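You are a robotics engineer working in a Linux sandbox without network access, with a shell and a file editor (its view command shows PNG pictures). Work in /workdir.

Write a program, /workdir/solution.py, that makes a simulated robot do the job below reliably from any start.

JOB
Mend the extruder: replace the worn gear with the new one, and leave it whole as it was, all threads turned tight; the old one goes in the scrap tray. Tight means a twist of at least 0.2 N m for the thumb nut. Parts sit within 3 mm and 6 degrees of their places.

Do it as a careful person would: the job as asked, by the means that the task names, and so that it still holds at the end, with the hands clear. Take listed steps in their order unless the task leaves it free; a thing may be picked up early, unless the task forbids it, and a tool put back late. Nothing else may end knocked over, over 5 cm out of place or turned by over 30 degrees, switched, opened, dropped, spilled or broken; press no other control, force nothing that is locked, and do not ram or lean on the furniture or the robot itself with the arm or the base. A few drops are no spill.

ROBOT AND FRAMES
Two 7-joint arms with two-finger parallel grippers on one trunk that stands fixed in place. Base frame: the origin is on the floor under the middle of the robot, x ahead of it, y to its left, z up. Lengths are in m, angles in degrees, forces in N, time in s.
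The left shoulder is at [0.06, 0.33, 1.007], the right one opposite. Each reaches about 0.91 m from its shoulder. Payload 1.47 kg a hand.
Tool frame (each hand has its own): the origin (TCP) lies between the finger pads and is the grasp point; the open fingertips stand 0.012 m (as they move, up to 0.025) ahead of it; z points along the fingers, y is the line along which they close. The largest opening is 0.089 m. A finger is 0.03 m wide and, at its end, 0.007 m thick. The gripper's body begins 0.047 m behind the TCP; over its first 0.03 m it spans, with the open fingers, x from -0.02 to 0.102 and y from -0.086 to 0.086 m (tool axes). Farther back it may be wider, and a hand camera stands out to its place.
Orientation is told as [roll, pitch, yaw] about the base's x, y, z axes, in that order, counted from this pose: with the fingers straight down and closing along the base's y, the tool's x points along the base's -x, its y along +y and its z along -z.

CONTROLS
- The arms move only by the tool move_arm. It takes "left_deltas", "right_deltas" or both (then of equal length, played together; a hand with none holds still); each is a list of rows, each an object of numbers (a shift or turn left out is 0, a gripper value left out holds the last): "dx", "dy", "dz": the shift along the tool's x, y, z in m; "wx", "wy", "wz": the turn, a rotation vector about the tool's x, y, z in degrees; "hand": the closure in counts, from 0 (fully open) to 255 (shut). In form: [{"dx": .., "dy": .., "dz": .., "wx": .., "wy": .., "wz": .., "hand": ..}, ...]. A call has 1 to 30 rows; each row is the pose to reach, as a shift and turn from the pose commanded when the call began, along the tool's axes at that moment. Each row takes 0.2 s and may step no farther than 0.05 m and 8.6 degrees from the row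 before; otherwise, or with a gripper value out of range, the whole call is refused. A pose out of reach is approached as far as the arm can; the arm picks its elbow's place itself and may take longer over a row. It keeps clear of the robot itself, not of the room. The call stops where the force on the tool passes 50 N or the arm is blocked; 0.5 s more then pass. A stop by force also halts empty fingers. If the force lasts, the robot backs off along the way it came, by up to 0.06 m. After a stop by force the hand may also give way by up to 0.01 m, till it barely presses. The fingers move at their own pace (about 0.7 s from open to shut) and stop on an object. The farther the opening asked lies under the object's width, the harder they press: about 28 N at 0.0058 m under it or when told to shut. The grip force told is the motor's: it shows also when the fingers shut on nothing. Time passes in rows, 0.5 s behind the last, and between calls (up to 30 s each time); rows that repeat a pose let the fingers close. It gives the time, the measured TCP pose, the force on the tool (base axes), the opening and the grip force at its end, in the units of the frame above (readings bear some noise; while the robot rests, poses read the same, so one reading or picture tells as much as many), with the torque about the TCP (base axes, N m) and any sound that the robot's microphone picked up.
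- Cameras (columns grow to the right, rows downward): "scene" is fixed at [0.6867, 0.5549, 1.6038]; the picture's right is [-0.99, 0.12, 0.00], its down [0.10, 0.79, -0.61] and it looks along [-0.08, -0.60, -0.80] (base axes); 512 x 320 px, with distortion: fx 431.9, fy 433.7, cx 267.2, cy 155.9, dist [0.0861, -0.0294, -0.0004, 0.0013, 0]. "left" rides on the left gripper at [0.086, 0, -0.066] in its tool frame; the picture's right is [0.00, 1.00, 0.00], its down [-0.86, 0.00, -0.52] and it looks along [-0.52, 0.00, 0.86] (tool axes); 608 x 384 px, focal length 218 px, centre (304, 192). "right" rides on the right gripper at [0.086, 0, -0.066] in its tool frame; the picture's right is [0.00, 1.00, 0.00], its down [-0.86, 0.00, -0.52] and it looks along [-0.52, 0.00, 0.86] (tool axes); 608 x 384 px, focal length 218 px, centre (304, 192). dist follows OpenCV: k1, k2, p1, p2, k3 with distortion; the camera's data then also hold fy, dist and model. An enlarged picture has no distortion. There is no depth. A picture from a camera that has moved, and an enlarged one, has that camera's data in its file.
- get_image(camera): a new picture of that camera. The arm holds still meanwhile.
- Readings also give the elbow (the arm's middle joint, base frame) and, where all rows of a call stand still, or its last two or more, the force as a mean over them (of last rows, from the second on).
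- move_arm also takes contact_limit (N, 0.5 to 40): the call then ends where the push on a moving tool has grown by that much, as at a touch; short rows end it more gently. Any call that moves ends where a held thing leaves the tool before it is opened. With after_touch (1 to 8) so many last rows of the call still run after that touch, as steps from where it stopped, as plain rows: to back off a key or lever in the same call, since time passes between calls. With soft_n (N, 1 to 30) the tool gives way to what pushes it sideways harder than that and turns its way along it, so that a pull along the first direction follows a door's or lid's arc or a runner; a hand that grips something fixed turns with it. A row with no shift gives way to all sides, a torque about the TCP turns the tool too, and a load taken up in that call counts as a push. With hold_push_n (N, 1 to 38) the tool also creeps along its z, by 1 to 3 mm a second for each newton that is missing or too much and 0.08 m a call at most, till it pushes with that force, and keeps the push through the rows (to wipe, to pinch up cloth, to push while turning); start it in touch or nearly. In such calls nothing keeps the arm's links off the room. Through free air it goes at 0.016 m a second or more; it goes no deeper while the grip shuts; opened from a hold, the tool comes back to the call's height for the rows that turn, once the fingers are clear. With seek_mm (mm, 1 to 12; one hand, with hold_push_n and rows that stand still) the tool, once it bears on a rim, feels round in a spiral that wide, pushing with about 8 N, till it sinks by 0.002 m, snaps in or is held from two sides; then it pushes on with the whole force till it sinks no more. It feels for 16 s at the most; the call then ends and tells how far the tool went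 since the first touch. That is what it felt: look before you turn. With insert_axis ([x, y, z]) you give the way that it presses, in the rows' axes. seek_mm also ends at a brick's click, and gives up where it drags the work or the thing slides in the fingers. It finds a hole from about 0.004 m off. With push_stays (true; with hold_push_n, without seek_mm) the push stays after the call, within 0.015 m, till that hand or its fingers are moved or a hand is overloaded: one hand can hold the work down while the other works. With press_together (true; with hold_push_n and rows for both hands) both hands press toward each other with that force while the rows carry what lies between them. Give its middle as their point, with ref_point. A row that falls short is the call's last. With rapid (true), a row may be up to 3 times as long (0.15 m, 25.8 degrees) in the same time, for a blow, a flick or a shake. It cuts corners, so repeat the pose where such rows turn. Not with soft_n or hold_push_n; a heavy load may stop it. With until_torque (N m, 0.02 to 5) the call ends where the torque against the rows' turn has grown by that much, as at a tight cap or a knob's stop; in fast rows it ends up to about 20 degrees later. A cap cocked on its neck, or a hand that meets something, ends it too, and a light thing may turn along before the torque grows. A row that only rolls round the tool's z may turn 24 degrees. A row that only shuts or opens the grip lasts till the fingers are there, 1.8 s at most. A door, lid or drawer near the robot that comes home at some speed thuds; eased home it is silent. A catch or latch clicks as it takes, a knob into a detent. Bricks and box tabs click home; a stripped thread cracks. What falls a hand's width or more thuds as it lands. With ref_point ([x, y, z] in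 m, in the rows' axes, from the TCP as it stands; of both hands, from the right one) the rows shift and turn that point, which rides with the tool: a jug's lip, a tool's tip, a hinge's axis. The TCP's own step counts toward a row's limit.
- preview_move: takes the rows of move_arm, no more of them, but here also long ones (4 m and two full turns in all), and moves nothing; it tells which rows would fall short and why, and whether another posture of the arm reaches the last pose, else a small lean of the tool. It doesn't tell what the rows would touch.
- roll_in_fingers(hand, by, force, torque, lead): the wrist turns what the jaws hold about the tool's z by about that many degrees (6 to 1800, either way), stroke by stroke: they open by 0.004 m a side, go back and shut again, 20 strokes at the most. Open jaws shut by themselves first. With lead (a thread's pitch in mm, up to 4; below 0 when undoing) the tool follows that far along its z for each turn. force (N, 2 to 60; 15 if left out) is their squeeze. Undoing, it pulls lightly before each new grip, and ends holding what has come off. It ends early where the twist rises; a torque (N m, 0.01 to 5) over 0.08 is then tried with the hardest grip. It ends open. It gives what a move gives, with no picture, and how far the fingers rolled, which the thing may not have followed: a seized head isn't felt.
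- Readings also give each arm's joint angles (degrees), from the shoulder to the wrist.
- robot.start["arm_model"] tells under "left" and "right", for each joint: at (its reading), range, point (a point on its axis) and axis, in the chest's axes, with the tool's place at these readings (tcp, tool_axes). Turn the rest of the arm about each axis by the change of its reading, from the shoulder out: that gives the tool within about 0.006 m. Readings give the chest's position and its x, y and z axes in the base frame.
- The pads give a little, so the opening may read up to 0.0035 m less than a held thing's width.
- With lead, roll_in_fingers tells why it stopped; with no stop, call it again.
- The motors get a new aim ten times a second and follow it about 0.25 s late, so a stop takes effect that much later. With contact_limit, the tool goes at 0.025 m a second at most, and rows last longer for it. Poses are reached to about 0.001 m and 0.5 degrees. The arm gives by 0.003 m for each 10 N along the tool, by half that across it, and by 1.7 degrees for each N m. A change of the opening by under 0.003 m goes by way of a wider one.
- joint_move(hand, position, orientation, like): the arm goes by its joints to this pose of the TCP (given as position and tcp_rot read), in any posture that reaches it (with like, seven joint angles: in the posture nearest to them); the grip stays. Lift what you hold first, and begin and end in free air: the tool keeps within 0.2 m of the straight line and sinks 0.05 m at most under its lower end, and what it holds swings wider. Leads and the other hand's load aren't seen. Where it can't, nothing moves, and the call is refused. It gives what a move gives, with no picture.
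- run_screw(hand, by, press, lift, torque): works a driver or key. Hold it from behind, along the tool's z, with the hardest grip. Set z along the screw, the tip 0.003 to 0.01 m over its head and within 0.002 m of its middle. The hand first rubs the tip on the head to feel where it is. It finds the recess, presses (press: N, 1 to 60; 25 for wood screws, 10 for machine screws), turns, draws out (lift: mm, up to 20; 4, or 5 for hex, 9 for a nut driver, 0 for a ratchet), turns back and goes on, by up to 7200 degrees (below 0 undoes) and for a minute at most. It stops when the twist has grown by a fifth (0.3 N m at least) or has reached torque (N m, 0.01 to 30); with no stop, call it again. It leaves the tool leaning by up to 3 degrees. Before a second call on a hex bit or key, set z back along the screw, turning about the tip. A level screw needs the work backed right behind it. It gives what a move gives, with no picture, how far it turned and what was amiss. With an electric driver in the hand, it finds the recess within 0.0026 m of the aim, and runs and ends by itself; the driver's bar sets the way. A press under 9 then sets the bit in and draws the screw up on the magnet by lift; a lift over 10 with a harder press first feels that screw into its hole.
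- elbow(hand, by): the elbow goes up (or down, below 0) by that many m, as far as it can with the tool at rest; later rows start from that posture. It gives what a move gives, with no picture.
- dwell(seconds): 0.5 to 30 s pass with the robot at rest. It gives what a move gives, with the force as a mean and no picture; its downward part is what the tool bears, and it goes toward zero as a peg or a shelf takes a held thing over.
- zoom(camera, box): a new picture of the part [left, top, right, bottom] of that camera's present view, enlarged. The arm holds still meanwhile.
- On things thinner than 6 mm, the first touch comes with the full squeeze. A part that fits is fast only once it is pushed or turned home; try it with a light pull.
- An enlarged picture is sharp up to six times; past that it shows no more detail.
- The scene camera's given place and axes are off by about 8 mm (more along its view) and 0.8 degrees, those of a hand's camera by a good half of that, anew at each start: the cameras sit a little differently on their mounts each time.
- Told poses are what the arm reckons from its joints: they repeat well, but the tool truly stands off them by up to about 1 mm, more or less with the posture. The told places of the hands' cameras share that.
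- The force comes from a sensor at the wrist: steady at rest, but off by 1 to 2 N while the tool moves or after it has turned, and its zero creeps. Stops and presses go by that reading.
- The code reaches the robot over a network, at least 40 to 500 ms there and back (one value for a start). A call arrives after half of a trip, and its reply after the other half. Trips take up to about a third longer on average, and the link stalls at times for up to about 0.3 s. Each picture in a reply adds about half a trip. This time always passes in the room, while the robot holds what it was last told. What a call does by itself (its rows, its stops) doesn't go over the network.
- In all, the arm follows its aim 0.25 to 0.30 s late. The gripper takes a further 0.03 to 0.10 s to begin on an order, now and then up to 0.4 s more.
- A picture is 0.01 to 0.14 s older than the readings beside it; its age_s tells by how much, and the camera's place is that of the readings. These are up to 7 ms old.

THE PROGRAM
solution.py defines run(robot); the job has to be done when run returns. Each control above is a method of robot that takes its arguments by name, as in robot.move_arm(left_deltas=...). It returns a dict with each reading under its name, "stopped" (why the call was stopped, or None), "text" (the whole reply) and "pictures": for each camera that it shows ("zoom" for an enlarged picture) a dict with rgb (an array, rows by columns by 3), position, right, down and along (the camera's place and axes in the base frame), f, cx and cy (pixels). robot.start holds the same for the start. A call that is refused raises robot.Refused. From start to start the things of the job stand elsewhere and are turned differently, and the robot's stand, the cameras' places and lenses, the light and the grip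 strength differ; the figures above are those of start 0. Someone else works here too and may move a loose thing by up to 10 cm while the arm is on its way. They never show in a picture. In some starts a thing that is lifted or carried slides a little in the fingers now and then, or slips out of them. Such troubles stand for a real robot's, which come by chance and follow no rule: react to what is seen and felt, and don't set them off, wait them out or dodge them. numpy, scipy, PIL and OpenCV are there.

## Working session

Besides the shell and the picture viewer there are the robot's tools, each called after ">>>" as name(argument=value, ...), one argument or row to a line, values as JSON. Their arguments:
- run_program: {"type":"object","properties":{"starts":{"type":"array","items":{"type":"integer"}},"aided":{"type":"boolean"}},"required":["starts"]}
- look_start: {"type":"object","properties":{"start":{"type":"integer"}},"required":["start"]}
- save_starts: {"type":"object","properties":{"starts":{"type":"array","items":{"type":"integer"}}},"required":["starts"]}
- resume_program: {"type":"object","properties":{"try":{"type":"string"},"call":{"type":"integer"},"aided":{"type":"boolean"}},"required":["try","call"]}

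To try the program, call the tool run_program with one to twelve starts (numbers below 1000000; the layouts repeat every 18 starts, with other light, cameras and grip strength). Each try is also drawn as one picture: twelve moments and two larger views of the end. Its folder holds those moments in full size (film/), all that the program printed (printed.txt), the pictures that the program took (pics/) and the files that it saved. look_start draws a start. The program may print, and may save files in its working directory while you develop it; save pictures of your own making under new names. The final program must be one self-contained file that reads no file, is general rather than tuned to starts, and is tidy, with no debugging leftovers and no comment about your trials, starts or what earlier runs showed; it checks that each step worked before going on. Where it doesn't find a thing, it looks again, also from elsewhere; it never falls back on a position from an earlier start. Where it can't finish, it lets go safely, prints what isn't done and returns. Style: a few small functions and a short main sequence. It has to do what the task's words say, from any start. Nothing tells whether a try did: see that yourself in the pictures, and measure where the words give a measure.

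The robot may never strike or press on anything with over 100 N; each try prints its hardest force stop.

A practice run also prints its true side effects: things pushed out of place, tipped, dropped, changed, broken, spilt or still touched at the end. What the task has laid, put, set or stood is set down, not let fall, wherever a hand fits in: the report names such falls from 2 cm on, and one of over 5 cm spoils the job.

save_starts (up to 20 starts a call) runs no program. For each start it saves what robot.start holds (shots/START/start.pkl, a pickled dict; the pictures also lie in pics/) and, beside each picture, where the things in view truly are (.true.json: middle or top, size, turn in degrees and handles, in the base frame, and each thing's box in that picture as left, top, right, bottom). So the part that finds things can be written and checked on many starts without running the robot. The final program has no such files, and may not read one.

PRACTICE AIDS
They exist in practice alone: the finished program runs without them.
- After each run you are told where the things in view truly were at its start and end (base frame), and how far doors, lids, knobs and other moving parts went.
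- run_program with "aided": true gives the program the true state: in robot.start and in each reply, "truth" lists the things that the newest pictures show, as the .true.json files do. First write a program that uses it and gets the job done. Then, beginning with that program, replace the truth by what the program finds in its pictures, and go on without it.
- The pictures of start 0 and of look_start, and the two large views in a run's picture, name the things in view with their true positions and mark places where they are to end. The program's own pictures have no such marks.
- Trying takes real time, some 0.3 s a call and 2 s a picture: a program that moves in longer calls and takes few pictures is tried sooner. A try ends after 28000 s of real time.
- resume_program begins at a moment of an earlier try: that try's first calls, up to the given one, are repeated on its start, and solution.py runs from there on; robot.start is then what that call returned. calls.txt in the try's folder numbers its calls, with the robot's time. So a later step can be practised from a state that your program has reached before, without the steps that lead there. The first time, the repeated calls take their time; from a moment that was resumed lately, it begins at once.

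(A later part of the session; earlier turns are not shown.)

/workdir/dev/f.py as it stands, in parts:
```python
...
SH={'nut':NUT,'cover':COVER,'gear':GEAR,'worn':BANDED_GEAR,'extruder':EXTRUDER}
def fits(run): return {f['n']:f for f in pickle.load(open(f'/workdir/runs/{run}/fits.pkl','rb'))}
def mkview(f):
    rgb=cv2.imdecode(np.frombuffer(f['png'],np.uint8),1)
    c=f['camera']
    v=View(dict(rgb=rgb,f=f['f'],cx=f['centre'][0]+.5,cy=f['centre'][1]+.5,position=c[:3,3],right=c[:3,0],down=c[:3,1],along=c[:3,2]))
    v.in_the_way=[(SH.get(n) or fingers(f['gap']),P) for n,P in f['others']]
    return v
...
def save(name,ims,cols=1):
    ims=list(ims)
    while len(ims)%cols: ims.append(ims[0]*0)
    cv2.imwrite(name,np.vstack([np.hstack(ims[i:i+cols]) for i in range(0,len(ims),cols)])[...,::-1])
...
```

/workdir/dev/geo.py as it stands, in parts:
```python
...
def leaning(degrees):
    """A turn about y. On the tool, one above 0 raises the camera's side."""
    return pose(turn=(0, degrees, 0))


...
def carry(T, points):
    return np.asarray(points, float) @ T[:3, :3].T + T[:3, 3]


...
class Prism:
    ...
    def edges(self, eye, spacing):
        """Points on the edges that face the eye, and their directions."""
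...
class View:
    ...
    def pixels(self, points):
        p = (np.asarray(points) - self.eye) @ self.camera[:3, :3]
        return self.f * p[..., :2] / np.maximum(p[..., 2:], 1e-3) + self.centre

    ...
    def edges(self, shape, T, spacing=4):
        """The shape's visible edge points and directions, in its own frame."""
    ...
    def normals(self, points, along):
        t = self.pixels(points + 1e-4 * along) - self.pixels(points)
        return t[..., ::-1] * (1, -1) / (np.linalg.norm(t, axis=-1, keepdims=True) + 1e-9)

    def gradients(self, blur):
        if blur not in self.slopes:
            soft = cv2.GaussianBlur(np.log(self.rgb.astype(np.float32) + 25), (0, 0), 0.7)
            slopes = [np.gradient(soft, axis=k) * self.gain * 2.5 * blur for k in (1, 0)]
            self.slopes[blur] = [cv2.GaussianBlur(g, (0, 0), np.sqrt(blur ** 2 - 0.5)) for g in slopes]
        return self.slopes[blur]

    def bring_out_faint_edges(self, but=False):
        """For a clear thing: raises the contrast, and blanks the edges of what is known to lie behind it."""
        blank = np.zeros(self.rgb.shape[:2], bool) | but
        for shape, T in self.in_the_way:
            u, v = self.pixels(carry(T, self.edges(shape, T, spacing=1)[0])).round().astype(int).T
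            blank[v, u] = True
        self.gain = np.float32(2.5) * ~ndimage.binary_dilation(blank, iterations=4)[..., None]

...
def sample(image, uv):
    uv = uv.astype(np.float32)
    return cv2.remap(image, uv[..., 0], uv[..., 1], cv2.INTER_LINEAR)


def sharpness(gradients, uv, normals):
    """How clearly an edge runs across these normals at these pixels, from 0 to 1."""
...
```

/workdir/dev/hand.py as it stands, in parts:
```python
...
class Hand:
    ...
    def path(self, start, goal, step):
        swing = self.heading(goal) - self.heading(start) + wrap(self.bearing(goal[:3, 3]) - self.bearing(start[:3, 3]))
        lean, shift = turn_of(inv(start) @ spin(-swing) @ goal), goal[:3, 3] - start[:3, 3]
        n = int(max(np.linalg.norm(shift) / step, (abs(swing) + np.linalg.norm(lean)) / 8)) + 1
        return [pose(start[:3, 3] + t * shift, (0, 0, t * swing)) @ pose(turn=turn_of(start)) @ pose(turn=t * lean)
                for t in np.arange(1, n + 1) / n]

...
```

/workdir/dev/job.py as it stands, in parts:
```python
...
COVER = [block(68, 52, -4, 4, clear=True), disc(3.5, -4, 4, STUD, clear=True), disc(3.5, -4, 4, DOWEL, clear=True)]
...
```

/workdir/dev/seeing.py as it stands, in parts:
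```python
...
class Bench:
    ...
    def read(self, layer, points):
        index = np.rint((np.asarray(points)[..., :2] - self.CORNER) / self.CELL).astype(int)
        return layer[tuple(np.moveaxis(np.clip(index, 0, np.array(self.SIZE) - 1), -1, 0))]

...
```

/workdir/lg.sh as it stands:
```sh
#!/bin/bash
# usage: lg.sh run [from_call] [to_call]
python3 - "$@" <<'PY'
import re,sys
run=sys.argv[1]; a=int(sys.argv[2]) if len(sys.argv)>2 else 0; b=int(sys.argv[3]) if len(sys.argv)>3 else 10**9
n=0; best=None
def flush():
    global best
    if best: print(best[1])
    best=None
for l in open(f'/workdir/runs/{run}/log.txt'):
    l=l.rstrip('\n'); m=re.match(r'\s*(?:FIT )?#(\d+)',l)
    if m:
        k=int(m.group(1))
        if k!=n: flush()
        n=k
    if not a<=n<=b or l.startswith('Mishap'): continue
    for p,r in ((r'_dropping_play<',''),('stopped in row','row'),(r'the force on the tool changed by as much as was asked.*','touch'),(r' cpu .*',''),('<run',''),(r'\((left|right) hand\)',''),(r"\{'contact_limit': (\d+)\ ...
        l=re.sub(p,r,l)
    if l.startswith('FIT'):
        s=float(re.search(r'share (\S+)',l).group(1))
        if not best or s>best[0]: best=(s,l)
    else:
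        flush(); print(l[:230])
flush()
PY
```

>>> run_program(
  starts=[18,19,20,21,22,23,24,27,29,30,32,33],
  aided=true,
)

```text
start 18: the program ran to its end; ended at 495 s after 287 calls; force stops 0; side effects: none; picture: runs/011_start18/film.png
truly, at the start (base frame, m): new gear middle [0.709, 0.143, 0.75], turned 166.0 degrees; gear cover middle [0.677, 0.058, 0.826], turned -135.0 degrees; thumb nut middle [0.706, 0.063, 0.837], turned -135.0 degrees; worn gear middle [0.677, 0.058, 0.81], turned -135.0 degrees; scrap tray top [0.603, -0.059, 0.744], turned -135.0 degrees; scrap tray middle [0.603, -0.059, 0.749], turned -135.0 degrees; extruder middle [0.677, 0.058, 0.788], turned -135.0 degrees
truly, at the end (base frame, m): new gear middle [0.677, 0.06, 0.81], turned 154.0 degrees; gear cover middle [0.677, 0.06, 0.826], turned -133.0 degrees; thumb nut middle [0.706, 0.066, 0.837], turned 124.0 degrees; worn gear middle [0.604, -0.059, 0.754], turned -151.0 degrees; scrap tray top [0.603, -0.059, 0.744], turned -135.0 degrees; extruder middle [0.677, 0.06, 0.788], turned -133.0 degrees; spares tray middle [0.753, 0.179, 0.745], turned -135.0 degrees; scrap tray middle [0.603, -0.059, 0.749], turned -135.0 degrees; extruder leaflet middle [0.909, -0.097, 0.873], turned -137.0 degrees; folded blue t-shirt middle [0.858, 0.345, 0.771], turned -134.0 degrees; folded blue t-shirt middle [0.867, 0.342, 0.75], turned -136.0 degrees
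Mishap: the thumb nut has slipped out of the fingers.
The extruder is mended.
END t 495.0 calls 287

start 19: the program ran to its end; ended at 494 s after 263 calls; force stops 0; side effects: none; picture: runs/011_start19/film.png
truly, at the start (base frame, m): new gear middle [0.721, 0.015, 0.75], turned 121.0 degrees; gear cover middle [0.571, 0.023, 0.826], turned -135.0 degrees; thumb nut middle [0.6, 0.028, 0.837], turned -135.0 degrees; worn gear middle [0.571, 0.023, 0.81], turned -135.0 degrees; scrap tray top [0.497, -0.094, 0.744], turned -135.0 degrees; scrap tray middle [0.497, -0.094, 0.749], turned -135.0 degrees; extruder middle [0.571, 0.023, 0.788], turned -135.0 degrees
truly, at the end (base frame, m): new gear middle [0.572, 0.023, 0.81], turned -75.0 degrees; gear cover middle [0.572, 0.023, 0.826], turned -135.0 degrees; thumb nut middle [0.601, 0.028, 0.837], turned 144.0 degrees; worn gear middle [0.497, -0.094, 0.754], turned -161.0 degrees; scrap tray top [0.497, -0.094, 0.744], turned -135.0 degrees; extruder middle [0.572, 0.023, 0.788], turned -135.0 degrees; spares tray middle [0.688, 0.097, 0.745], turned -135.0 degrees; scrap tray middle [0.497, -0.094, 0.749], turned -135.0 degrees; extruder leaflet middle [0.813, -0.103, 0.873], turned -141.0 degrees; folded blue t-shirt middle [0.752, 0.309, 0.771], turned -134.0 degrees; folded blue t-shirt middle [0.761, 0.306, 0.75], turned -136.0 degrees
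The extruder is mended.
END t 493.7 calls 263

start 20: the program ran to its end; ended at 436 s after 260 calls; force stops 0; side effects: none; picture: runs/011_start20/film.png
truly, at the start (base frame, m): new gear middle [0.709, -0.049, 0.75], turned -84.0 degrees; gear cover middle [0.607, 0.058, 0.826], turned -135.0 degrees; thumb nut middle [0.636, 0.063, 0.837], turned -135.0 degrees; worn gear middle [0.607, 0.058, 0.81], turned -135.0 degrees; scrap tray top [0.532, -0.059, 0.744], turned -135.0 degrees; scrap tray middle [0.532, -0.059, 0.749], turned -135.0 degrees; extruder middle [0.607, 0.058, 0.788], turned -135.0 degrees
truly, at the end (base frame, m): new gear middle [0.608, 0.058, 0.81], turned 111.0 degrees; gear cover middle [0.608, 0.058, 0.826], turned -135.0 degrees; thumb nut middle [0.636, 0.063, 0.837], turned 154.0 degrees; worn gear middle [0.533, -0.059, 0.754], turned -155.0 degrees; scrap tray top [0.532, -0.059, 0.744], turned -135.0 degrees; extruder middle [0.607, 0.058, 0.788], turned -135.0 degrees; spares tray middle [0.723, 0.132, 0.745], turned -135.0 degrees; scrap tray middle [0.532, -0.059, 0.749], turned -135.0 degrees; extruder leaflet middle [0.82, -0.147, 0.873], turned -136.0 degrees; folded blue t-shirt middle [0.787, 0.345, 0.771], turned -134.0 degrees; folded blue t-shirt middle [0.796, 0.342, 0.75], turned -136.0 degrees
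The extruder is mended.
END t 435.5 calls 260

start 21: the program ran to its end; ended at 587 s after 307 calls; force stops 0; side effects: none; picture: runs/011_start21/film.png
truly, at the start (base frame, m): new gear middle [0.762, 0.076, 0.754], turned 39.0 degrees; gear cover middle [0.642, 0.022, 0.826], turned -135.0 degrees; thumb nut middle [0.671, 0.027, 0.837], turned -135.0 degrees; worn gear middle [0.642, 0.022, 0.81], turned -135.0 degrees; scrap tray top [0.568, -0.094, 0.744], turned -135.0 degrees; scrap tray middle [0.568, -0.094, 0.749], turned -135.0 degrees; extruder middle [0.642, 0.022, 0.788], turned -135.0 degrees; extruder leaflet middle [0.809, -0.141, 0.873], turned -139.0 degrees
truly, at the end (base frame, m): new gear middle [0.643, 0.023, 0.81], turned -55.0 degrees; gear cover middle [0.643, 0.022, 0.826], turned -135.0 degrees; thumb nut middle [0.672, 0.027, 0.837], turned -49.0 degrees; worn gear middle [0.567, -0.094, 0.754], turned -171.0 degrees; scrap tray top [0.568, -0.094, 0.744], turned -135.0 degrees; extruder middle [0.643, 0.023, 0.788], turned -135.0 degrees; spares tray middle [0.74, 0.117, 0.745], turned -115.0 degrees; extruder leaflet middle [0.809, -0.141, 0.873], turned -139.0 degrees; scrap tray middle [0.568, -0.094, 0.749], turned -135.0 degrees; folded blue t-shirt middle [0.822, 0.309, 0.771], turned -134.0 degrees; folded blue t-shirt middle [0.832, 0.306, 0.75], turned -136.0 degrees
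The extruder is mended.
END t 586.6 calls 307

start 22: the program ran to its end; ended at 677 s after 399 calls; force stops 0; side effects: none; picture: runs/011_start22/film.png
truly, at the start (base frame, m): new gear middle [0.587, 0.177, 0.75], turned -71.0 degrees; gear cover middle [0.607, 0.058, 0.826], turned -135.0 degrees; thumb nut middle [0.636, 0.063, 0.837], turned -135.0 degrees; worn gear middle [0.607, 0.058, 0.81], turned -135.0 degrees; scrap tray top [0.532, -0.059, 0.744], turned -135.0 degrees; scrap tray middle [0.532, -0.059, 0.749], turned -135.0 degrees; extruder middle [0.607, 0.058, 0.788], turned -135.0 degrees; extruder leaflet middle [0.795, -0.082, 0.873], turned -128.0 degrees
truly, at the end (base frame, m): new gear middle [0.607, 0.057, 0.81], turned -54.0 degrees; gear cover middle [0.463, 0.077, 0.744], turned -137.0 degrees; thumb nut middle [0.523, 0.144, 0.747], turned -134.0 degrees; worn gear middle [0.533, -0.06, 0.754], turned -170.0 degrees; scrap tray top [0.532, -0.059, 0.744], turned -135.0 degrees; extruder middle [0.607, 0.057, 0.788], turned -134.0 degrees; scrap tray middle [0.532, -0.059, 0.749], turned -135.0 degrees; spares tray middle [0.723, 0.132, 0.745], turned -135.0 degrees; extruder leaflet middle [0.795, -0.082, 0.873], turned -128.0 degrees
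Mishap: the cover did not go down onto its seat.
Mishap: the cover did not go down onto its seat.
Mishap: the cover did not go down onto its seat.
Mishap: the cover did not go down onto its seat.
Mishap: the cover did not go down onto its seat.
Mishap: the cover did not go down onto its seat.
Mishap: the cover did not go down onto its seat.
Mishap: the cover did not go down onto its seat.
Mishap: the cover did not go down onto its seat.
Mishap: the cover did not go down onto its seat.
Mishap: the cover did not go down onto its seat.
Mishap: the cover did not go down onto its seat.
Mishap: the cover did not go down onto its seat.
Not done: fit the cover, screw the thumb nut on tight.
END t 677.1 calls 399

start 23: the program ran to its end; ended at 589 s after 334 calls; force stops 0; side effects: none; picture: runs/011_start23/film.png
truly, at the start (base frame, m): new gear middle [0.671, 0.066, 0.754], turned 93.0 degrees; gear cover middle [0.642, -0.048, 0.826], turned -135.0 degrees; thumb nut middle [0.671, -0.043, 0.837], turned -135.0 degrees; worn gear middle [0.642, -0.048, 0.81], turned -135.0 degrees; scrap tray top [0.568, -0.165, 0.744], turned -135.0 degrees; scrap tray middle [0.568, -0.165, 0.749], turned -135.0 degrees; extruder middle [0.642, -0.048, 0.788], turned -135.0 degrees; spares tray middle [0.701, 0.074, 0.745], turned -116.0 degrees
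truly, at the end (base frame, m): new gear middle [0.643, -0.048, 0.81], turned 68.0 degrees; gear cover middle [0.643, -0.047, 0.826], turned -134.0 degrees; thumb nut middle [0.671, -0.043, 0.837], turned 84.0 degrees; worn gear middle [0.566, -0.168, 0.754], turned -141.0 degrees; scrap tray top [0.567, -0.168, 0.744], turned -133.0 degrees; extruder middle [0.642, -0.048, 0.788], turned -135.0 degrees; spares tray middle [0.701, 0.074, 0.745], turned -116.0 degrees; extruder leaflet middle [0.864, -0.164, 0.873], turned -129.0 degrees; scrap tray middle [0.567, -0.168, 0.749], turned -133.0 degrees; folded blue t-shirt middle [0.822, 0.239, 0.771], turned -134.0 degrees; folded blue t-shirt middle [0.832, 0.236, 0.75], turned -136.0 degrees
Mishap: the thumb nut has slipped out of the fingers.
Mishap: the fingers met something at the thumb nut.
Mishap: the fingers met something at the thumb nut.
The extruder is mended.
END t 589.2 calls 334

start 24: the program ran to its end; ended at 587 s after 288 calls; force stops 0; side effects: none; picture: runs/011_start24/film.png
truly, at the start (base frame, m): new gear middle [0.635, 0.111, 0.754], turned 148.0 degrees; gear cover middle [0.571, -0.048, 0.826], turned -135.0 degrees; thumb nut middle [0.6, -0.043, 0.837], turned -135.0 degrees; worn gear middle [0.571, -0.048, 0.81], turned -135.0 degrees; scrap tray top [0.497, -0.165, 0.744], turned -135.0 degrees; scrap tray middle [0.497, -0.165, 0.749], turned -135.0 degrees; extruder middle [0.571, -0.048, 0.788], turned -135.0 degrees; spares tray middle [0.639, 0.067, 0.745], turned -138.0 degrees; extruder leaflet middle [0.762, -0.181, 0.873], turned -135.0 degrees; folded blue t-shirt middle [0.752, 0.239, 0.771], turned -134.0 degrees; folded blue t-shirt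 middle [0.761, 0.236, 0.75], turned -136.0 degrees
truly, at the end (base frame, m): new gear middle [0.572, -0.048, 0.81], turned 112.0 degrees; gear cover middle [0.572, -0.048, 0.826], turned -135.0 degrees; thumb nut middle [0.601, -0.043, 0.837], turned -126.0 degrees; worn gear middle [0.495, -0.165, 0.754], turned -140.0 degrees; scrap tray top [0.497, -0.165, 0.744], turned -135.0 degrees; extruder middle [0.572, -0.048, 0.788], turned -135.0 degrees; extruder leaflet middle [0.762, -0.181, 0.873], turned -135.0 degrees; spares tray middle [0.639, 0.067, 0.745], turned -137.0 degrees; scrap tray middle [0.497, -0.165, 0.749], turned -135.0 degrees; folded blue t-shirt middle [0.752, 0.239, 0.771], turned -134.0 degrees; folded blue t-shirt middle [0.761, 0.236, 0.75], turned -136.0 degrees
Mishap: the fingers did not close on the thumb nut.
Mishap: the thumb nut is not where it should be.
The extruder is mended.
END t 586.8 calls 288

start 27: the program ran to its end; ended at 533 s after 299 calls; force stops 0; side effects: none; picture: runs/011_start27/film.png
truly, at the start (base frame, m): new gear middle [0.392, 0.019, 0.75], turned -80.0 degrees; gear cover middle [0.536, -0.013, 0.826], turned -135.0 degrees; thumb nut middle [0.565, -0.008, 0.837], turned -135.0 degrees; worn gear middle [0.536, -0.013, 0.81], turned -135.0 degrees; scrap tray top [0.462, -0.129, 0.744], turned -135.0 degrees; scrap tray middle [0.462, -0.129, 0.749], turned -135.0 degrees; extruder middle [0.536, -0.013, 0.788], turned -135.0 degrees; extruder leaflet middle [0.742, -0.148, 0.873], turned -141.0 degrees; spares tray middle [0.653, 0.061, 0.745], turned -135.0 degrees; folded blue t-shirt middle [0.716, 0.274, 0.771], turned -134.0 degrees; folded blue t-shirt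 middle [0.726, 0.271, 0.75], turned -136.0 degrees
truly, at the end (base frame, m): new gear middle [0.537, -0.013, 0.81], turned -106.0 degrees; gear cover middle [0.537, -0.012, 0.826], turned -135.0 degrees; thumb nut middle [0.565, -0.008, 0.837], turned -120.0 degrees; worn gear middle [0.463, -0.126, 0.754], turned -133.0 degrees; scrap tray top [0.462, -0.129, 0.744], turned -135.0 degrees; extruder middle [0.536, -0.013, 0.788], turned -135.0 degrees; spares tray middle [0.653, 0.061, 0.745], turned -135.0 degrees; extruder leaflet middle [0.742, -0.148, 0.873], turned -141.0 degrees; scrap tray middle [0.462, -0.129, 0.749], turned -135.0 degrees; folded blue t-shirt middle [0.716, 0.274, 0.771], turned -134.0 degrees; folded blue t-shirt middle [0.726, 0.271, 0.75], turned -136.0 degrees
Mishap: the cover has slipped out of the fingers.
Mishap: the cover did not go down onto its seat.
The extruder is mended.
END t 532.5 calls 299

start 29: the program ran to its end; ended at 594 s after 306 calls; force stops 0; side effects: none; picture: runs/011_start29/film.png
truly, at the start (base frame, m): new gear middle [0.742, 0.056, 0.75], turned 73.0 degrees; gear cover middle [0.571, 0.023, 0.826], turned -135.0 degrees; thumb nut middle [0.6, 0.027, 0.837], turned -135.0 degrees; worn gear middle [0.571, 0.023, 0.81], turned -135.0 degrees; scrap tray top [0.497, -0.094, 0.744], turned -135.0 degrees; scrap tray middle [0.497, -0.094, 0.749], turned -135.0 degrees; extruder leaflet middle [0.758, -0.131, 0.873], turned -130.0 degrees; extruder middle [0.571, 0.023, 0.788], turned -135.0 degrees; spares tray middle [0.688, 0.097, 0.745], turned -135.0 degrees; folded blue t-shirt middle [0.752, 0.309, 0.771], turned -134.0 degrees
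truly, at the end (base frame, m): new gear middle [0.572, 0.023, 0.81], turned 69.0 degrees; gear cover middle [0.572, 0.023, 0.826], turned -135.0 degrees; thumb nut middle [0.601, 0.028, 0.837], turned -124.0 degrees; worn gear middle [0.497, -0.094, 0.754], turned -141.0 degrees; scrap tray top [0.497, -0.094, 0.744], turned -135.0 degrees; extruder middle [0.572, 0.023, 0.788], turned -135.0 degrees; spares tray middle [0.687, 0.09, 0.745], turned -131.0 degrees; extruder leaflet middle [0.758, -0.131, 0.873], turned -130.0 degrees; scrap tray middle [0.497, -0.094, 0.749], turned -135.0 degrees; folded blue t-shirt middle [0.752, 0.309, 0.771], turned -134.0 degrees; folded blue t-shirt middle [0.761, 0.306, 0.75], turned -136.0 degrees
Mishap: the cover is not where it should be.
Mishap: the thumb nut has slipped out of the fingers.
The extruder is mended.
END t 594.3 calls 306

start 30: the program ran to its end; ended at 517 s after 301 calls; force stops 0; side effects: none; picture: runs/011_start30/film.png
truly, at the start (base frame, m): new gear middle [0.427, 0.138, 0.754], turned 90.0 degrees; gear cover middle [0.488, 0.02, 0.826], turned -90.0 degrees; thumb nut middle [0.505, 0.044, 0.837], turned -90.0 degrees; worn gear middle [0.488, 0.02, 0.81], turned -90.0 degrees; scrap tray top [0.518, -0.115, 0.744], turned -90.0 degrees; spares tray middle [0.452, 0.156, 0.745], turned -81.0 degrees; extruder middle [0.488, 0.02, 0.788], turned -90.0 degrees; folded blue t-shirt middle [0.412, 0.35, 0.771], turned -89.0 degrees; folded blue t-shirt middle [0.421, 0.355, 0.75], turned -91.0 degrees; scrap tray middle [0.518, -0.115, 0.749], turned -90.0 degrees; extruder leaflet middle [0.743, 0.077, 0.873], turned -103.0 degrees
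truly, at the end (base frame, m): new gear middle [0.489, 0.021, 0.81], turned -25.0 degrees; gear cover middle [0.488, 0.021, 0.826], turned -90.0 degrees; thumb nut middle [0.505, 0.045, 0.837], turned -124.0 degrees; worn gear middle [0.519, -0.114, 0.754], turned -106.0 degrees; scrap tray top [0.518, -0.115, 0.744], turned -90.0 degrees; extruder middle [0.488, 0.021, 0.788], turned -90.0 degrees; spares tray middle [0.452, 0.156, 0.745], turned -81.0 degrees; extruder leaflet middle [0.743, 0.077, 0.873], turned -103.0 degrees; scrap tray middle [0.518, -0.115, 0.749], turned -90.0 degrees; folded blue t-shirt middle [0.412, 0.35, 0.771], turned -89.0 degrees; folded blue t-shirt middle [0.421, 0.355, 0.75], turned -91.0 degrees
Mishap: the new gear has slipped out of the fingers.
Mishap: the new gear did not go down onto its seat.
Mishap: the thumb nut has slipped out of the fingers.
The extruder is mended.
END t 516.5 calls 301

start 32: the program ran to its end; ended at 500 s after 286 calls; force stops 0; side effects: none; picture: runs/011_start32/film.png
truly, at the start (base frame, m): new gear middle [0.732, -0.023, 0.75], turned -3.0 degrees; gear cover middle [0.536, -0.084, 0.826], turned -135.0 degrees; thumb nut middle [0.565, -0.079, 0.837], turned -135.0 degrees; worn gear middle [0.536, -0.084, 0.81], turned -135.0 degrees; scrap tray top [0.462, -0.2, 0.744], turned -135.0 degrees; extruder middle [0.536, -0.084, 0.788], turned -135.0 degrees; scrap tray middle [0.462, -0.2, 0.749], turned -135.0 degrees; spares tray middle [0.653, -0.009, 0.745], turned -135.0 degrees; folded blue t-shirt middle [0.716, 0.203, 0.771], turned -134.0 degrees; folded blue t-shirt middle [0.726, 0.2, 0.75], turned -136.0 degrees
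truly, at the end (base frame, m): new gear middle [0.537, -0.083, 0.81], turned -127.0 degrees; gear cover middle [0.537, -0.084, 0.826], turned -135.0 degrees; thumb nut middle [0.565, -0.078, 0.837], turned -46.0 degrees; worn gear middle [0.461, -0.201, 0.754], turned -138.0 degrees; scrap tray top [0.462, -0.2, 0.744], turned -135.0 degrees; extruder middle [0.536, -0.083, 0.788], turned -135.0 degrees; spares tray middle [0.653, -0.009, 0.745], turned -135.0 degrees; extruder leaflet middle [0.774, -0.17, 0.873], turned -137.0 degrees; scrap tray middle [0.462, -0.2, 0.749], turned -135.0 degrees; folded blue t-shirt middle [0.716, 0.203, 0.771], turned -134.0 degrees; folded blue t-shirt middle [0.726, 0.2, 0.75], turned -136.0 degrees
The extruder is mended.
END t 499.6 calls 286

start 33: the program ran to its end; ended at 530 s after 271 calls; force stops 0; side effects: none; picture: runs/011_start33/film.png
truly, at the start (base frame, m): new gear middle [0.741, -0.014, 0.75], turned 69.0 degrees; gear cover middle [0.642, 0.022, 0.826], turned -135.0 degrees; thumb nut middle [0.671, 0.027, 0.837], turned -135.0 degrees; worn gear middle [0.642, 0.022, 0.81], turned -135.0 degrees; scrap tray top [0.568, -0.094, 0.744], turned -135.0 degrees; scrap tray middle [0.568, -0.094, 0.749], turned -135.0 degrees; extruder middle [0.642, 0.022, 0.788], turned -135.0 degrees; spares tray middle [0.759, 0.097, 0.745], turned -135.0 degrees
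truly, at the end (base frame, m): new gear middle [0.643, 0.023, 0.81], turned -82.0 degrees; gear cover middle [0.643, 0.023, 0.826], turned -135.0 degrees; thumb nut middle [0.672, 0.028, 0.837], turned 145.0 degrees; worn gear middle [0.567, -0.092, 0.754], turned -65.0 degrees; scrap tray top [0.568, -0.094, 0.744], turned -135.0 degrees; extruder middle [0.643, 0.023, 0.788], turned -135.0 degrees; spares tray middle [0.759, 0.097, 0.745], turned -135.0 degrees; extruder leaflet middle [0.86, -0.096, 0.873], turned -139.0 degrees; scrap tray middle [0.568, -0.094, 0.749], turned -135.0 degrees; folded blue t-shirt middle [0.822, 0.309, 0.771], turned -134.0 degrees; folded blue t-shirt middle [0.832, 0.306, 0.75], turned -136.0 degrees
Mishap: the new gear is not where it should be.
The extruder is mended.
END t 529.7 calls 271
```

```bash
cd /workdir; cp -r dev dev_011; grep -n -m3 TROUBLE runs/011_start22/log.txt | cut -c1-260; N=$(grep -B3 -m1 TROUBLE runs/011_start22/log.txt | grep -o '#[0-9]*' | tail -1 | tr -d '#'); ./lg.sh 011_start22 $((N-22)) $((N+16))
```

```text
96:TROUBLE the cover has slipped out of the fingers newg([0.587,0.177,0.75],-71.0,0) gear([0.508,0.049,0.751],-102.0,163) thumb([0.523,0.144,0.747],-134.0,0) worn([0.607,0.058,0.81],-135.0,0) extru([0.607,0.058,0.788],-135.0,0)
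109:TROUBLE the fingers met something at the cover newg([0.587,0.177,0.75],-71.0,0) gear([0.508,0.049,0.751],-102.0,163) thumb([0.523,0.144,0.747],-134.0,0) worn([0.607,0.058,0.81],-135.0,0) extru([0.607,0.058,0.788],-135.0,0)
121:TROUBLE the fingers met something at the cover newg([0.587,0.177,0.75],-71.0,0) gear([0.508,0.049,0.751],-102.0,163) thumb([0.523,0.144,0.747],-134.0,0) worn([0.607,0.058,0.81],-135.0,0) extru([0.607,0.058,0.788],-135.0,0)
FIT #75 nut sight_held<lift<undo_nut<take_off_nut share .96 at [637.1 63.7 855.6] yaw -136.2 lean .2 intool [.8 . 21.1] true ([.636,.064,.856],-137.0,0)
 #76 t135 travel<set_down<lay_aside<take_off n1 p[637. 62.9 889.7] r[.0,.1,-70.1] F[-.1,.0,-.6] Mz0.0 gap24.1
 #77 t137 travel<set_down<lay_aside<take_off n7 p[523.7 144. 889.6] r[.0,.2,-67.1] F[-.4,.6,-.4] Mz0.01 gap24.1
 #78 t142 feel<travel<set_down<lay_aside n20 cl8 p[524.4 144.3 793.2] r[.0,.5,-67.1] F[.4,.3,-.4] Mz0.0 gap24.1
FIT #80 nut sight_held<set_down<lay_aside<take_off_nut share .96 at [524.3 145.2 771.3] yaw -132.8 lean .2 intool [.7 . 21.1] true ([.524,.145,.772],-134.0,1)
 #81 t145 feel<set_down<lay_aside<take_off_n n6 cl3 p[523.7 143.4 776.5] r[.0,.5,-67.1] F[.0,.0,-.3] Mz0.0 gap24.1
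 #82 t147 feel<lower<set_down<lay_aside n5 cl3 p[524.1 143.1 768.1] r[.0,.4,-67.1] F[.0,.0,-.2] Mz0.0 gap24.1 STOP row 5 : touch
 #83 t148 grip<let_go<set_down<lay_aside<tak n2 h142 p[524.1 143.1 768.1] r[.0,.4,-67.1] F[.1,-.1,.1] Mz-.01 gap39.2
 #84 t149 rise<let_go<set_down n3 p[523.7 143.1 798.6] r[.0,.4,-67.1] F[-.2,.0,.2] Mz-.01 gap39.2
FIT #85 nut sight<set_down<lay_aside share .95 at [524.1 144.6 746.6] yaw -134.8 lean .1 intool [.9 .3 51.2] true ([.523,.144,.747],-134.0,0)
 #86 t152 travel<hover<approach<take n3 p[524.2 143.3 889.7] r[.1,.3,-67.0] F[-.3,-.3,.2] Mz0.0 gap39.2
 #87 t154 travel<hover<approach<take n9 h65 p[607.7 57.4 889.7] r[-.2,-.2,-134.6] F[.2,-.3,-.2] Mz-.01 gap66.2
 #88 t155 feel<travel<hover<approach n1 cl8 p[607.7 57.2 885.3] r[-.2,-.2,-134.6] F[.0,-.1,-.2] Mz0.0 gap66.2
FIT #89 extruder sight_extruder<hover<approach share .80 at [608.2 57.2 799.2] yaw -134.8 lean .0 intool [.7 -.1 84.7] true ([.607,.058,.788],-135.0,0)
FIT #90 cover sight<hover<approach share .85 at [608.2 57.4 825.4] yaw -134.6 lean .0 intool [.8 -.5 58.6] true ([.607,.058,.826],-135.0,0)
 #91 t159 feel<approach<take<lay_aside n7 cl5 p[607.3 57.7 866. ] r[-.2,-.2,-134.7] F[.4,.1,-.1] Mz0.0 gap66.2
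 #92 t161 feel<approach<take<lay_aside n7 cl5 p[607.5 57.6 845.8] r[-.2,-.2,-134.6] F[-.1,.1,-.3] Mz0.0 gap66.2
 #93 t163 grip<close_on<take<lay_aside n2 h255 p[607.6 57.6 846. ] r[-.2,-.2,-134.6] F[-.1,.1,-.1] Mz0.0 gap51.8
 #94 t165 feel<lower<lift<take n7 cl5 p[607.2 57.5 863.8] r[-.1,-.2,-134.6] F[-.1,-.1,-.5] Mz0.0 gap51.8
FIT #95 cover sight_held<lift<take<lay_aside share .80 at [608. 57. 843.1] yaw -134.6 lean .4 intool [-.1 .1 20.1] true ([.607,.058,.844],-135.0,0)
 #96 t167 travel<set_down<lay_aside n2 p[607.2 57.8 890.2] r[-.2,-.2,-134.7] F[.1,-.3,-.7] Mz0.0 gap51.8
 #97 t169 travel<set_down<lay_aside n8 p[545.8 65.1 890.3] r[.0,.0,-135.1] F[-.7,-.3,.0] Mz-.01 gap0.0 STOP row 5 : the held thing left the tool; the commanded pose is now the measured one
TROUBLE the cover has slipped out of the fingers newg([.587,.177,.75],-71.0,0) gear([.508,.049,.751],-102.0,163) thumb([.523,.144,.747],-134.0,0) worn([.607,.058,.81],-135.0,0) extru([.607,.058,.788],-135.0,0)
 #98 t170 grip<back_off<attempt n2 h221 p[546.4 63.8 890. ] r[.0,.1,-135.2] F[-.1,-.1,.1] Mz0.0 gap11.9
 #99 t172 feel<lower<back_off<attempt n7 cl10 p[545.9 64.1 920.1] r[.1,.1,-135.2] F[.1,.1,.0] Mz-.01 gap11.9
 #100 t178 travel<overviews<find<hover n24 h0 p[600.5 57.2 981.8] r[-.3,-.2,36.7] F[-.1,.3,.1] Mz0.01 gap88.9
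 #101 t179 travel<overviews<find<hover n3 h0 p[607. 56. 988.9] r[-.1,.0,13.4] F[-.5,.1,.3] Mz0.01 gap88.9
FIT #103 cover find<hover<approach share .66 at [507.5 47.1 733. ] yaw 78.2 lean 3.1 intool [99.5 15.5 255.6] true ([.508,.049,.751],-102.0,163)
 #104 t184 travel<hover<approach<take n9 h65 p[505.9 39.1 889.6] r[-.2,.0,78.1] F[.1,-.2,-.1] Mz0.0 gap65.9
 #105 t189 feel<travel<hover<approach n19 cl8 p[505.9 39.2 796.4] r[-.1,.0,77.9] F[.0,-.1,-.4] Mz0.0 gap65.9
FIT #106 cover sight<hover<approach share .57 at [506.6 62.2 723.7] yaw 78.7 lean 15.5 intool [-23.7 4.8 72.5] true ([.508,.049,.751],-102.0,163)
 #107 t195 feel<approach<take<lay_aside n11 cl5 p[505.9 50.3 773.5] r[-.6,.1,78.2] F[.0,.0,-.1] Mz0.0 gap65.9 STOP row 11 : touch
TROUBLE the fingers met something at the cover newg([.587,.177,.75],-71.0,0) gear([.508,.049,.751],-102.0,163) thumb([.523,.144,.747],-134.0,0) worn([.607,.058,.81],-135.0,0) extru([.607,.058,.788],-135.0,0)
 #108 t196 grip<back_off<attempt n2 h31 p[504.9 50.7 773.5] r[-.1,.1,78.2] F[.1,.0,.0] Mz0.0 gap78.1
 #109 t198 feel<lower<back_off<attempt n7 cl10 p[505.5 51.1 803.8] r[-.1,.1,78.2] F[.1,.0,.0] Mz0.0 gap78.1
 #110 t200 travel<hover<approach<take n3 p[506.2 50.3 889.3] r[-.2,.1,78.2] F[-.5,.1,.4] Mz0.0 gap78.1
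 #111 t200 travel<hover<approach<take n1 h65 p[506.2 63.5 889.1] r[.4,.1,78.9] F[-.1,.1,.1] Mz0.0 gap65.9
 #112 t205 feel<travel<hover<approach n21 cl8 p[506. 64.1 787. ] r[.4,.0,79.0] F[-.2,.1,-.3] Mz0.01 gap65.9
FIT #113 cover sight<hover<approach share .56 at [507.3 54.2 733. ] yaw 78.7 lean 14.9 intool [8.5 -2.9 53.5] true ([.508,.049,.751],-102.0,163)
```

```bash
cd /workdir; grep -h "TROUBLE the cover has slipped" runs/0{09,10,11}_*/log.txt | grep -o "gear(\[[^)]*)" | tr '\n' ' '; echo; ./lg.sh 011_start22 114 150 | cut -c1-200; cat dev/v2.py
```

```text
gear([0.456,0.026,0.744],-130.0,0) gear([0.524,0.027,0.744],-125.0,0) gear([0.428,0.085,0.744],-138.0,0) gear([0.48,0.132,0.744],-133.0,0) gear([0.49,0.155,0.744],-130.0,0) gear([0.49,0.155,0.744],-130.0,0) gear([0.508,0.049,0.751],-102.0,163) gear([0.412,0.107,0.744],-114.0,0) 
 #114 t210 feel<approach<take<lay_aside n7 cl5 p[504.6 46.7 776.5] r[.4,.0,78.9] F[.3,.4,-.2] Mz0.0 gap65.9
 #115 t212 feel<approach<take<lay_aside n7 cl5 p[505.6 47. 774. ] r[.2,.0,79.0] F[-.9,.0,1.6] Mz0.0 gap65.9 STOP row 4 : touch
TROUBLE the fingers met something at the cover newg([.587,.177,.75],-71.0,0) gear([.508,.049,.751],-102.0,163) thumb([.523,.144,.747],-134.0,0) worn([.607,.058,.81],-135.0,0) extru([.607,.058,.788],-1
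 #116 t213 grip<back_off<attempt n2 h31 p[504.6 46.3 772.8] r[.2,.0,79.0] F[.0,.1,-.1] Mz0.0 gap78.1
 #117 t215 feel<lower<back_off<attempt n7 cl10 p[504.9 46.9 803.2] r[.2,.0,79.0] F[.2,-.1,-.1] Mz-.01 gap78.1
 #118 t217 travel<hover<approach<take n3 p[504.6 46.4 888.4] r[.4,-.1,79.0] F[-.1,.0,-.3] Mz-.01 gap78.1
 #119 t218 travel<hover<approach<take n1 h65 p[504.7 45.5 888.8] r[.4,-.1,79.0] F[.0,.0,.0] Mz-.01 gap65.9
 #120 t222 feel<travel<hover<approach n19 cl8 p[504.5 45.8 796.2] r[.4,-.1,79.0] F[.0,-.3,.1] Mz0.01 gap65.9
FIT #121 cover sight<hover<approach share .68 at [513.2 54.4 739.9] yaw 80.8 lean 20.2 intool [-11. -6.9 55.3] true ([.508,.049,.751],-102.0,163)
 #122 t227 travel<drag_out<approach<take n3 p[504.4 46.2 889. ] r[.4,-.1,79.0] F[.1,.0,-.2] Mz0.01 gap65.9
 #123 t229 travel<drag_out<approach<take n8 h255 p[508.2 62. 889.7] r[.0,19.6,119.9] F[-.5,-.1,-.6] Mz0.02 gap0.0
 #124 t234 feel<travel<drag_out<approach n18 cl8 p[508.7 62.4 800.8] r[-.1,19.6,119.9] F[.1,.0,.2] Mz0.01 gap0.0
 #125 t236 feel<lower<drag_out<approach n9 cl3 p[508.3 62.1 782. ] r[.0,19.5,119.9] F[-.1,.2,.3] Mz0.0 gap0.0 STOP row 9 : touch
 #126 t237 rise<drag_out<approach n1 p[508.3 62. 782.1] r[-.1,19.6,119.9] F[-.4,.1,2.5] Mz0.01 gap0.0
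 #127 t240 drag_out<approach<take<lay_aside n10 p[513.6 92.3 781.5] r[.0,19.6,120.0] F[-.1,.0,.2] Mz0.0 gap0.0
 #128 t241 rise<drag_out<approach n3 p[512.8 92.1 810.8] r[.0,19.6,119.9] F[.0,.2,-.3] Mz-.01 gap0.0
 #129 t242 travel<overviews<find<hover n2 p[512.8 93.3 890.7] r[-.1,19.6,120.0] F[.5,-.1,-.3] Mz-.03 gap0.0
 #130 t246 travel<overviews<find<hover n16 h0 p[607.8 59.4 990.3] r[-.4,.0,13.7] F[-.3,-.1,.0] Mz0.01 gap88.9
FIT #132 cover find<hover<approach share .67 at [510. 73.4 733. ] yaw 75.1 lean 1.6 intool [91.4 39.1 256.2] true ([.511,.074,.751],-105.0,164)
 #133 t251 travel<hover<approach<take n8 h65 p[510.2 74.1 890.1] r[-.3,.2,75.4] F[-.1,-.2,-.3] Mz0.01 gap67.0
 #134 t255 feel<travel<hover<approach n19 cl8 p[510.1 73.3 797.7] r[-.2,.2,75.3] F[-.2,-.1,.1] Mz0.0 gap67.0
FIT #135 cover sight<hover<approach share .61 at [513.4 72.5 743.7] yaw 72.1 lean 19.4 intool [-.9 -2.5 53.5] true ([.511,.074,.751],-105.0,164)
 #136 t260 feel<approach<take<lay_aside n5 cl5 p[512. 70.3 783.8] r[-.4,-9.8,72.3] F[-.2,.0,-.1] Mz0.0 gap67.0
 #137 t261 feel<approach<take<lay_aside n7 cl5 p[512.2 69.9 783.5] r[-.7,-9.7,72.4] F[-1.0,.9,.0] Mz0.0 gap66.2 STOP row 3 : touch
TROUBLE the fingers met something at the cover newg([.587,.177,.75],-71.0,0) gear([.511,.074,.751],-105.0,164) thumb([.523,.144,.747],-134.0,0) worn([.607,.058,.81],-135.0,0) extru([.607,.058,.788],-1
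 #138 t262 grip<back_off<attempt n2 h30 p[510.5 69. 783.8] r[-.7,-9.7,72.2] F[-5.2,.6,1.8] Mz-.07 gap77.8
 #139 t264 feel<lower<back_off<attempt n7 cl10 p[512.2 70.1 813.4] r[-.2,-9.7,72.3] F[-.1,-.3,-.1] Mz0.0 gap78.5
 #140 t266 travel<hover<approach<take n2 p[512.6 69.7 888.5] r[-.2,-9.7,72.3] F[.2,-.2,.0] Mz0.0 gap78.5
 #141 t267 travel<hover<approach<take n2 h65 p[516.3 80.8 890.3] r[.4,.0,72.2] F[-.1,-.2,.4] Mz0.0 gap66.2
 #142 t271 feel<travel<hover<approach n17 cl8 p[516.2 81.6 807.9] r[.5,-.1,72.2] F[-.1,.1,.0] Mz0.0 gap66.2
FIT #143 cover sight<hover<approach share .78 at [510.4 73.2 742.9] yaw 74.4 lean .4 intool [9.1 2.9 64.3] true ([.51,.074,.744],-106.0,180)
 #144 t274 feel<approach<take<lay_aside n8 cl5 p[512.1 82.8 786.9] r[.6,-.2,74.5] F[-.2,.0,.0] Mz0.0 gap66.2
 #145 t276 feel<approach<take<lay_aside n7 cl5 p[513. 82.7 773.7] r[.3,-.1,74.5] F[-.7,.8,2.1] Mz0.02 gap66.2 STOP row 7 : touch
TROUBLE the fingers met something at the cover newg([.587,.177,.75],-71.0,0) gear([.51,.074,.744],-106.0,180) thumb([.523,.144,.747],-134.0,0) worn([.607,.058,.81],-135.0,0) extru([.607,.058,.788],-13
 #146 t277 grip<back_off<attempt n2 h30 p[511.2 84.9 771.8] r[.6,.0,74.5] F[-2.2,2.8,-.9] Mz0.13 gap78.1
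 #147 t280 feel<lower<back_off<attempt n7 cl10 p[512.5 82.8 803.3] r[.4,-.1,74.2] F[-.2,.0,-.3] Mz-.01 gap78.5
 #148 t281 travel<hover<approach<take n3 p[512.1 82.8 888.9] r[.4,-.1,74.2] F[-.3,-.1,.0] Mz-.01 gap78.5
 #149 t282 travel<hover<approach<take n2 h65 p[511. 76.4 889.4] r[.0,9.8,74.2] F[.0,-.1,-.1] Mz-.01 gap66.2
 #150 t286 feel<travel<hover<approach n18 cl8 p[509.8 76.9 803.9] r[.1,9.8,74.2] F[.0,.1,.1] Mz0.0 gap66.2
exec(open('/workdir/dev/f.py').read())
ims=[]
for a in sys.argv[1:]:
    r,n=a.split(':'); f=fits(r)[int(n)]; v=mkview(f)
    v.rgb=(255*(v.rgb/255)**.7).astype(np.uint8)
    im=drawn(v,[(SH[f['name']],f['R'],(0,255,255))]+[(SH[n],P,(255,0,255)) for n,P in f['others'] if n in SH],1); cv2.putText(im,a+' %.2f'%f['share'],(5,20),0,.7,(255,255,255),2); ims.append(cv2.resize(im,None,fx=.8,fy=.8,interpolation=cv2.INTER_AREA))
save('/tmp/a.png',ims,3)
```

```bash
cd /workdir; python3 - <<'E'
exec(open('/workdir/dev/f.py').read())
F=fits('011_start22')
ns=[n for n,f in F.items() if f['name']=='cover']; print([(n,F[n]['who'][:10],round(F[n]['share'],2)) for n in ns][:24])
ims=[]
for n in (103,106,121,143,ns[12],ns[16]):
    f=F[n]; v=mkview(f); im=v.rgb.copy(); cv2.putText(im,str(n),(5,20),0,.7,(255,255,255),2); ims.append(im)
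save('/tmp/a.png',ims,2); print(ims[0].shape)
E
```

```text
[(90, 'sight<hove', np.float64(0.85)), (95, 'sight_held', np.float64(0.8)), (103, 'find<hover', np.float64(0.66)), (106, 'sight<hove', np.float64(0.57)), (113, 'sight<hove', np.float64(0.56)), (121, 'sight<hove', np.float64(0.68)), (132, 'find<hover', np.float64(0.67)), (135, 'sight<hove', np.float64(0.61)), (143, 'sight<hove', np.float64(0.78)), (151, 'sight<hove', np.float64(0.79)), (162, 'find<hover', np.float64(0.77)), (165, 'sight<hove', np.float64(0.82)), (170, 'sight_held', np.float64(0.76)), (175, 'sight_held', np.float64(0.73)), (180, 'sight<set_', np.float64(0.8)), (228, 'sight<hove', np.float64(0.8)), (233, 'sight_held', np.float64(0.78)), (238, 'sight_held', np.float64(0.73)), (241, 'sight_held', np.float64(0.72)), (247, 'sight_held', np.float64(0.7)), (250, 'sight_held', np.float64(0.72)), (256, 'sight_held', np.float64(0.71)), (259, 'sight_held', np.float64(0.66)), (265, 'sight_held', np.float64(0.73))]
(384, 608, 3)
```

View /tmp/a.png

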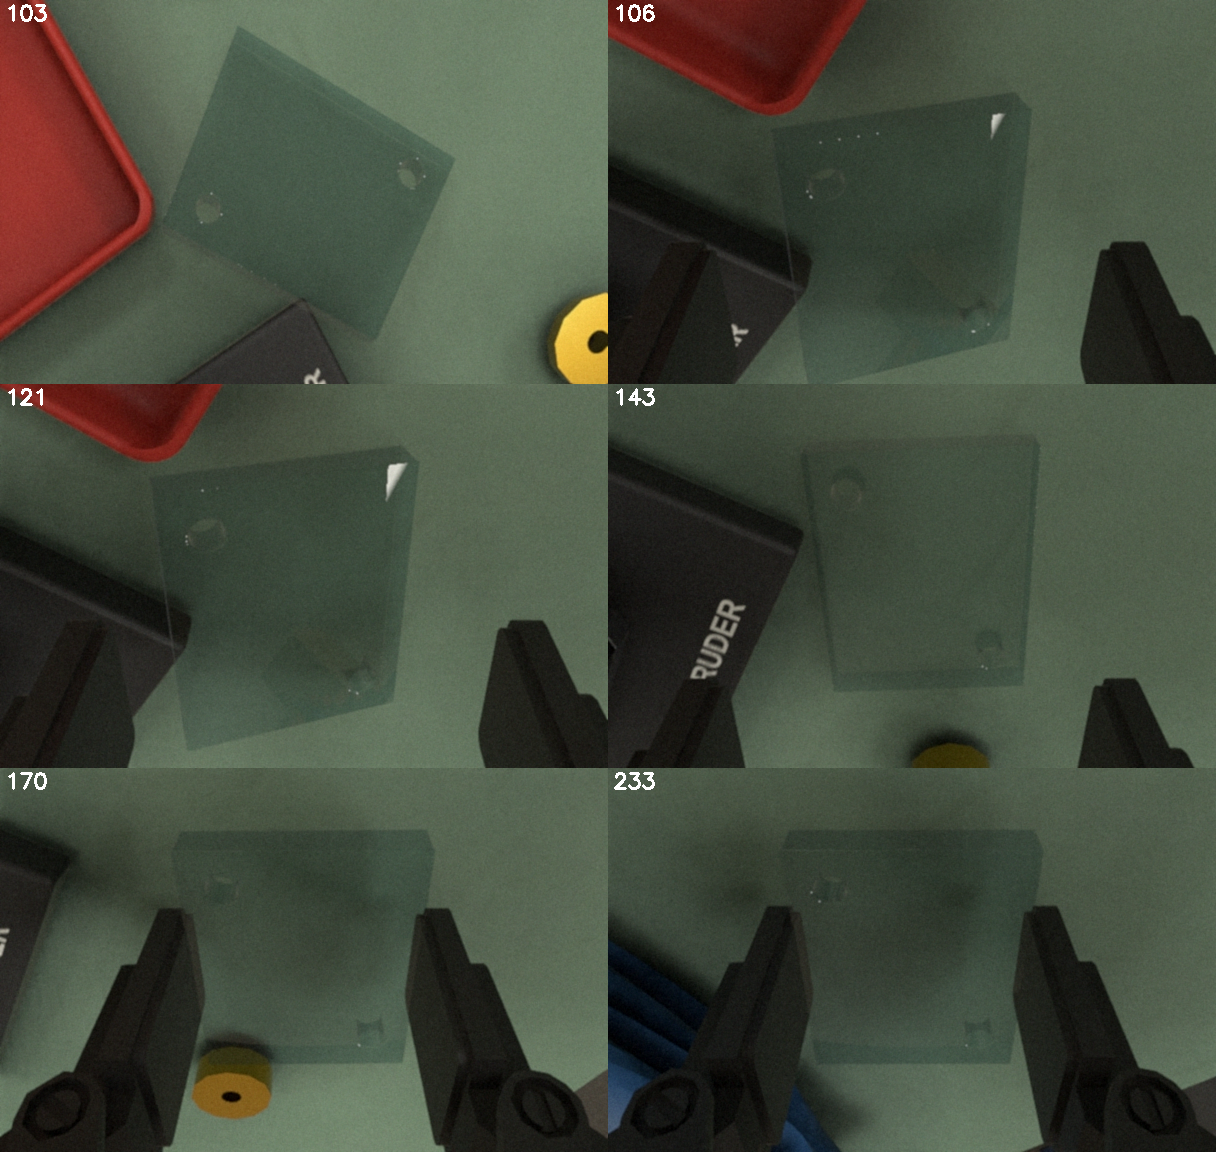

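```bash
cd /workdir/dev; cat > t12.py <<'E'
from f import *
import os
HOLES=COVER[1:]
def stat(v,at):
    v.gain=np.ones_like(v.gain); v.slopes={}
    v.bring_out_faint_edges()
    out=[]
    gx,gy=v.gradients(1.0); mag=np.sqrt((gx**2+gy**2).sum(2))
    for T in (at,at@leaning(180)):
        s=[];m=[]
        for h in HOLES:
            p,al=v.edges([h],T,1.5)
            if len(p)<10: s.append(np.nan); m.append(np.nan); continue
            P=carry(T,p); uv=v.pixels(P); n=v.normals(P,al@T[:3,:3].T)
            sh=np.array([(a,b) for a in range(-4,5) for b in range(-4,5)])
            s.append(sharpness(v.gradients(1.0),uv[None]+sh[:,None],n[None]).mean(1).max())
            m.append(sample(mag,uv[None]).mean())
        out.append((s,m))
    return out
rows=[]
for r in sorted(os.listdir('/workdir/runs')):
    if r[:3] not in('011',) or not os.path.exists(f'/workdir/runs/{r}/fits.pkl'): continue
    for n,f in fits(r).items():
        if f['name']!='cover' or f['share']<.55 or not f['true']: continue
        if np.linalg.norm(np.array(f['true'][0])-f['R'][:3,3])>.006: continue
        flipped=f['true'][2]>90; on=np.linalg.norm((f['R']-[P for k,P in f['others'] if k=='extruder'][0])[:2,3])<.03
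        o=stat(mkview(f),f['R'])
        if flipped: o=o[::-1]
        rows.append((r,n,f['who'][:10],on,flipped,o))
pickle.dump(rows,open('/tmp/holes.pkl','wb'))
for who in sorted({(r[2],r[3]) for r in rows}):
    R=[r for r in rows if (r[2],r[3])==who]
    a=np.array([[np.nanmean(r[5][k][j]) for k in (0,1) for j in (0,1)] for r in R])
    print(who,len(R),'sharp diff',np.round(np.nanpercentile(a[:,0]-a[:,2],[0,10,50,100]),2).tolist(),'mag ratio',np.round(np.nanpercentile(a[:,1]/a[:,3],[0,10,50,100]),2).tolist())
E
python3 t12.py 2>&1 | grep -v Warn
```

```text
('find<hover', np.False_) 3 sharp diff [0.33, 0.35, 0.42, 0.5] mag ratio [3.8, 5.07, 10.17, 13.47]
('sight<chec', np.True_) 11 sharp diff [0.01, 0.04, 0.09, 0.25] mag ratio [0.37, 0.62, 1.15, 3.38]
('sight<hove', np.False_) 16 sharp diff [0.22, 0.25, 0.3, 0.39] mag ratio [2.45, 2.87, 3.1, 20.33]
('sight<hove', np.True_) 12 sharp diff [-0.01, 0.01, 0.15, 0.25] mag ratio [0.32, 0.73, 1.74, 3.53]
('sight<set_', np.False_) 13 sharp diff [0.17, 0.22, 0.3, 0.37] mag ratio [2.32, 2.85, 3.68, 14.91]
('sight_held', np.False_) 27 sharp diff [0.07, 0.1, 0.13, 0.25] mag ratio [0.78, 1.16, 1.94, 4.66]
('sight_held', np.True_) 77 sharp diff [0.02, 0.09, 0.12, 0.26] mag ratio [0.64, 0.84, 1.17, 7.64]
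```

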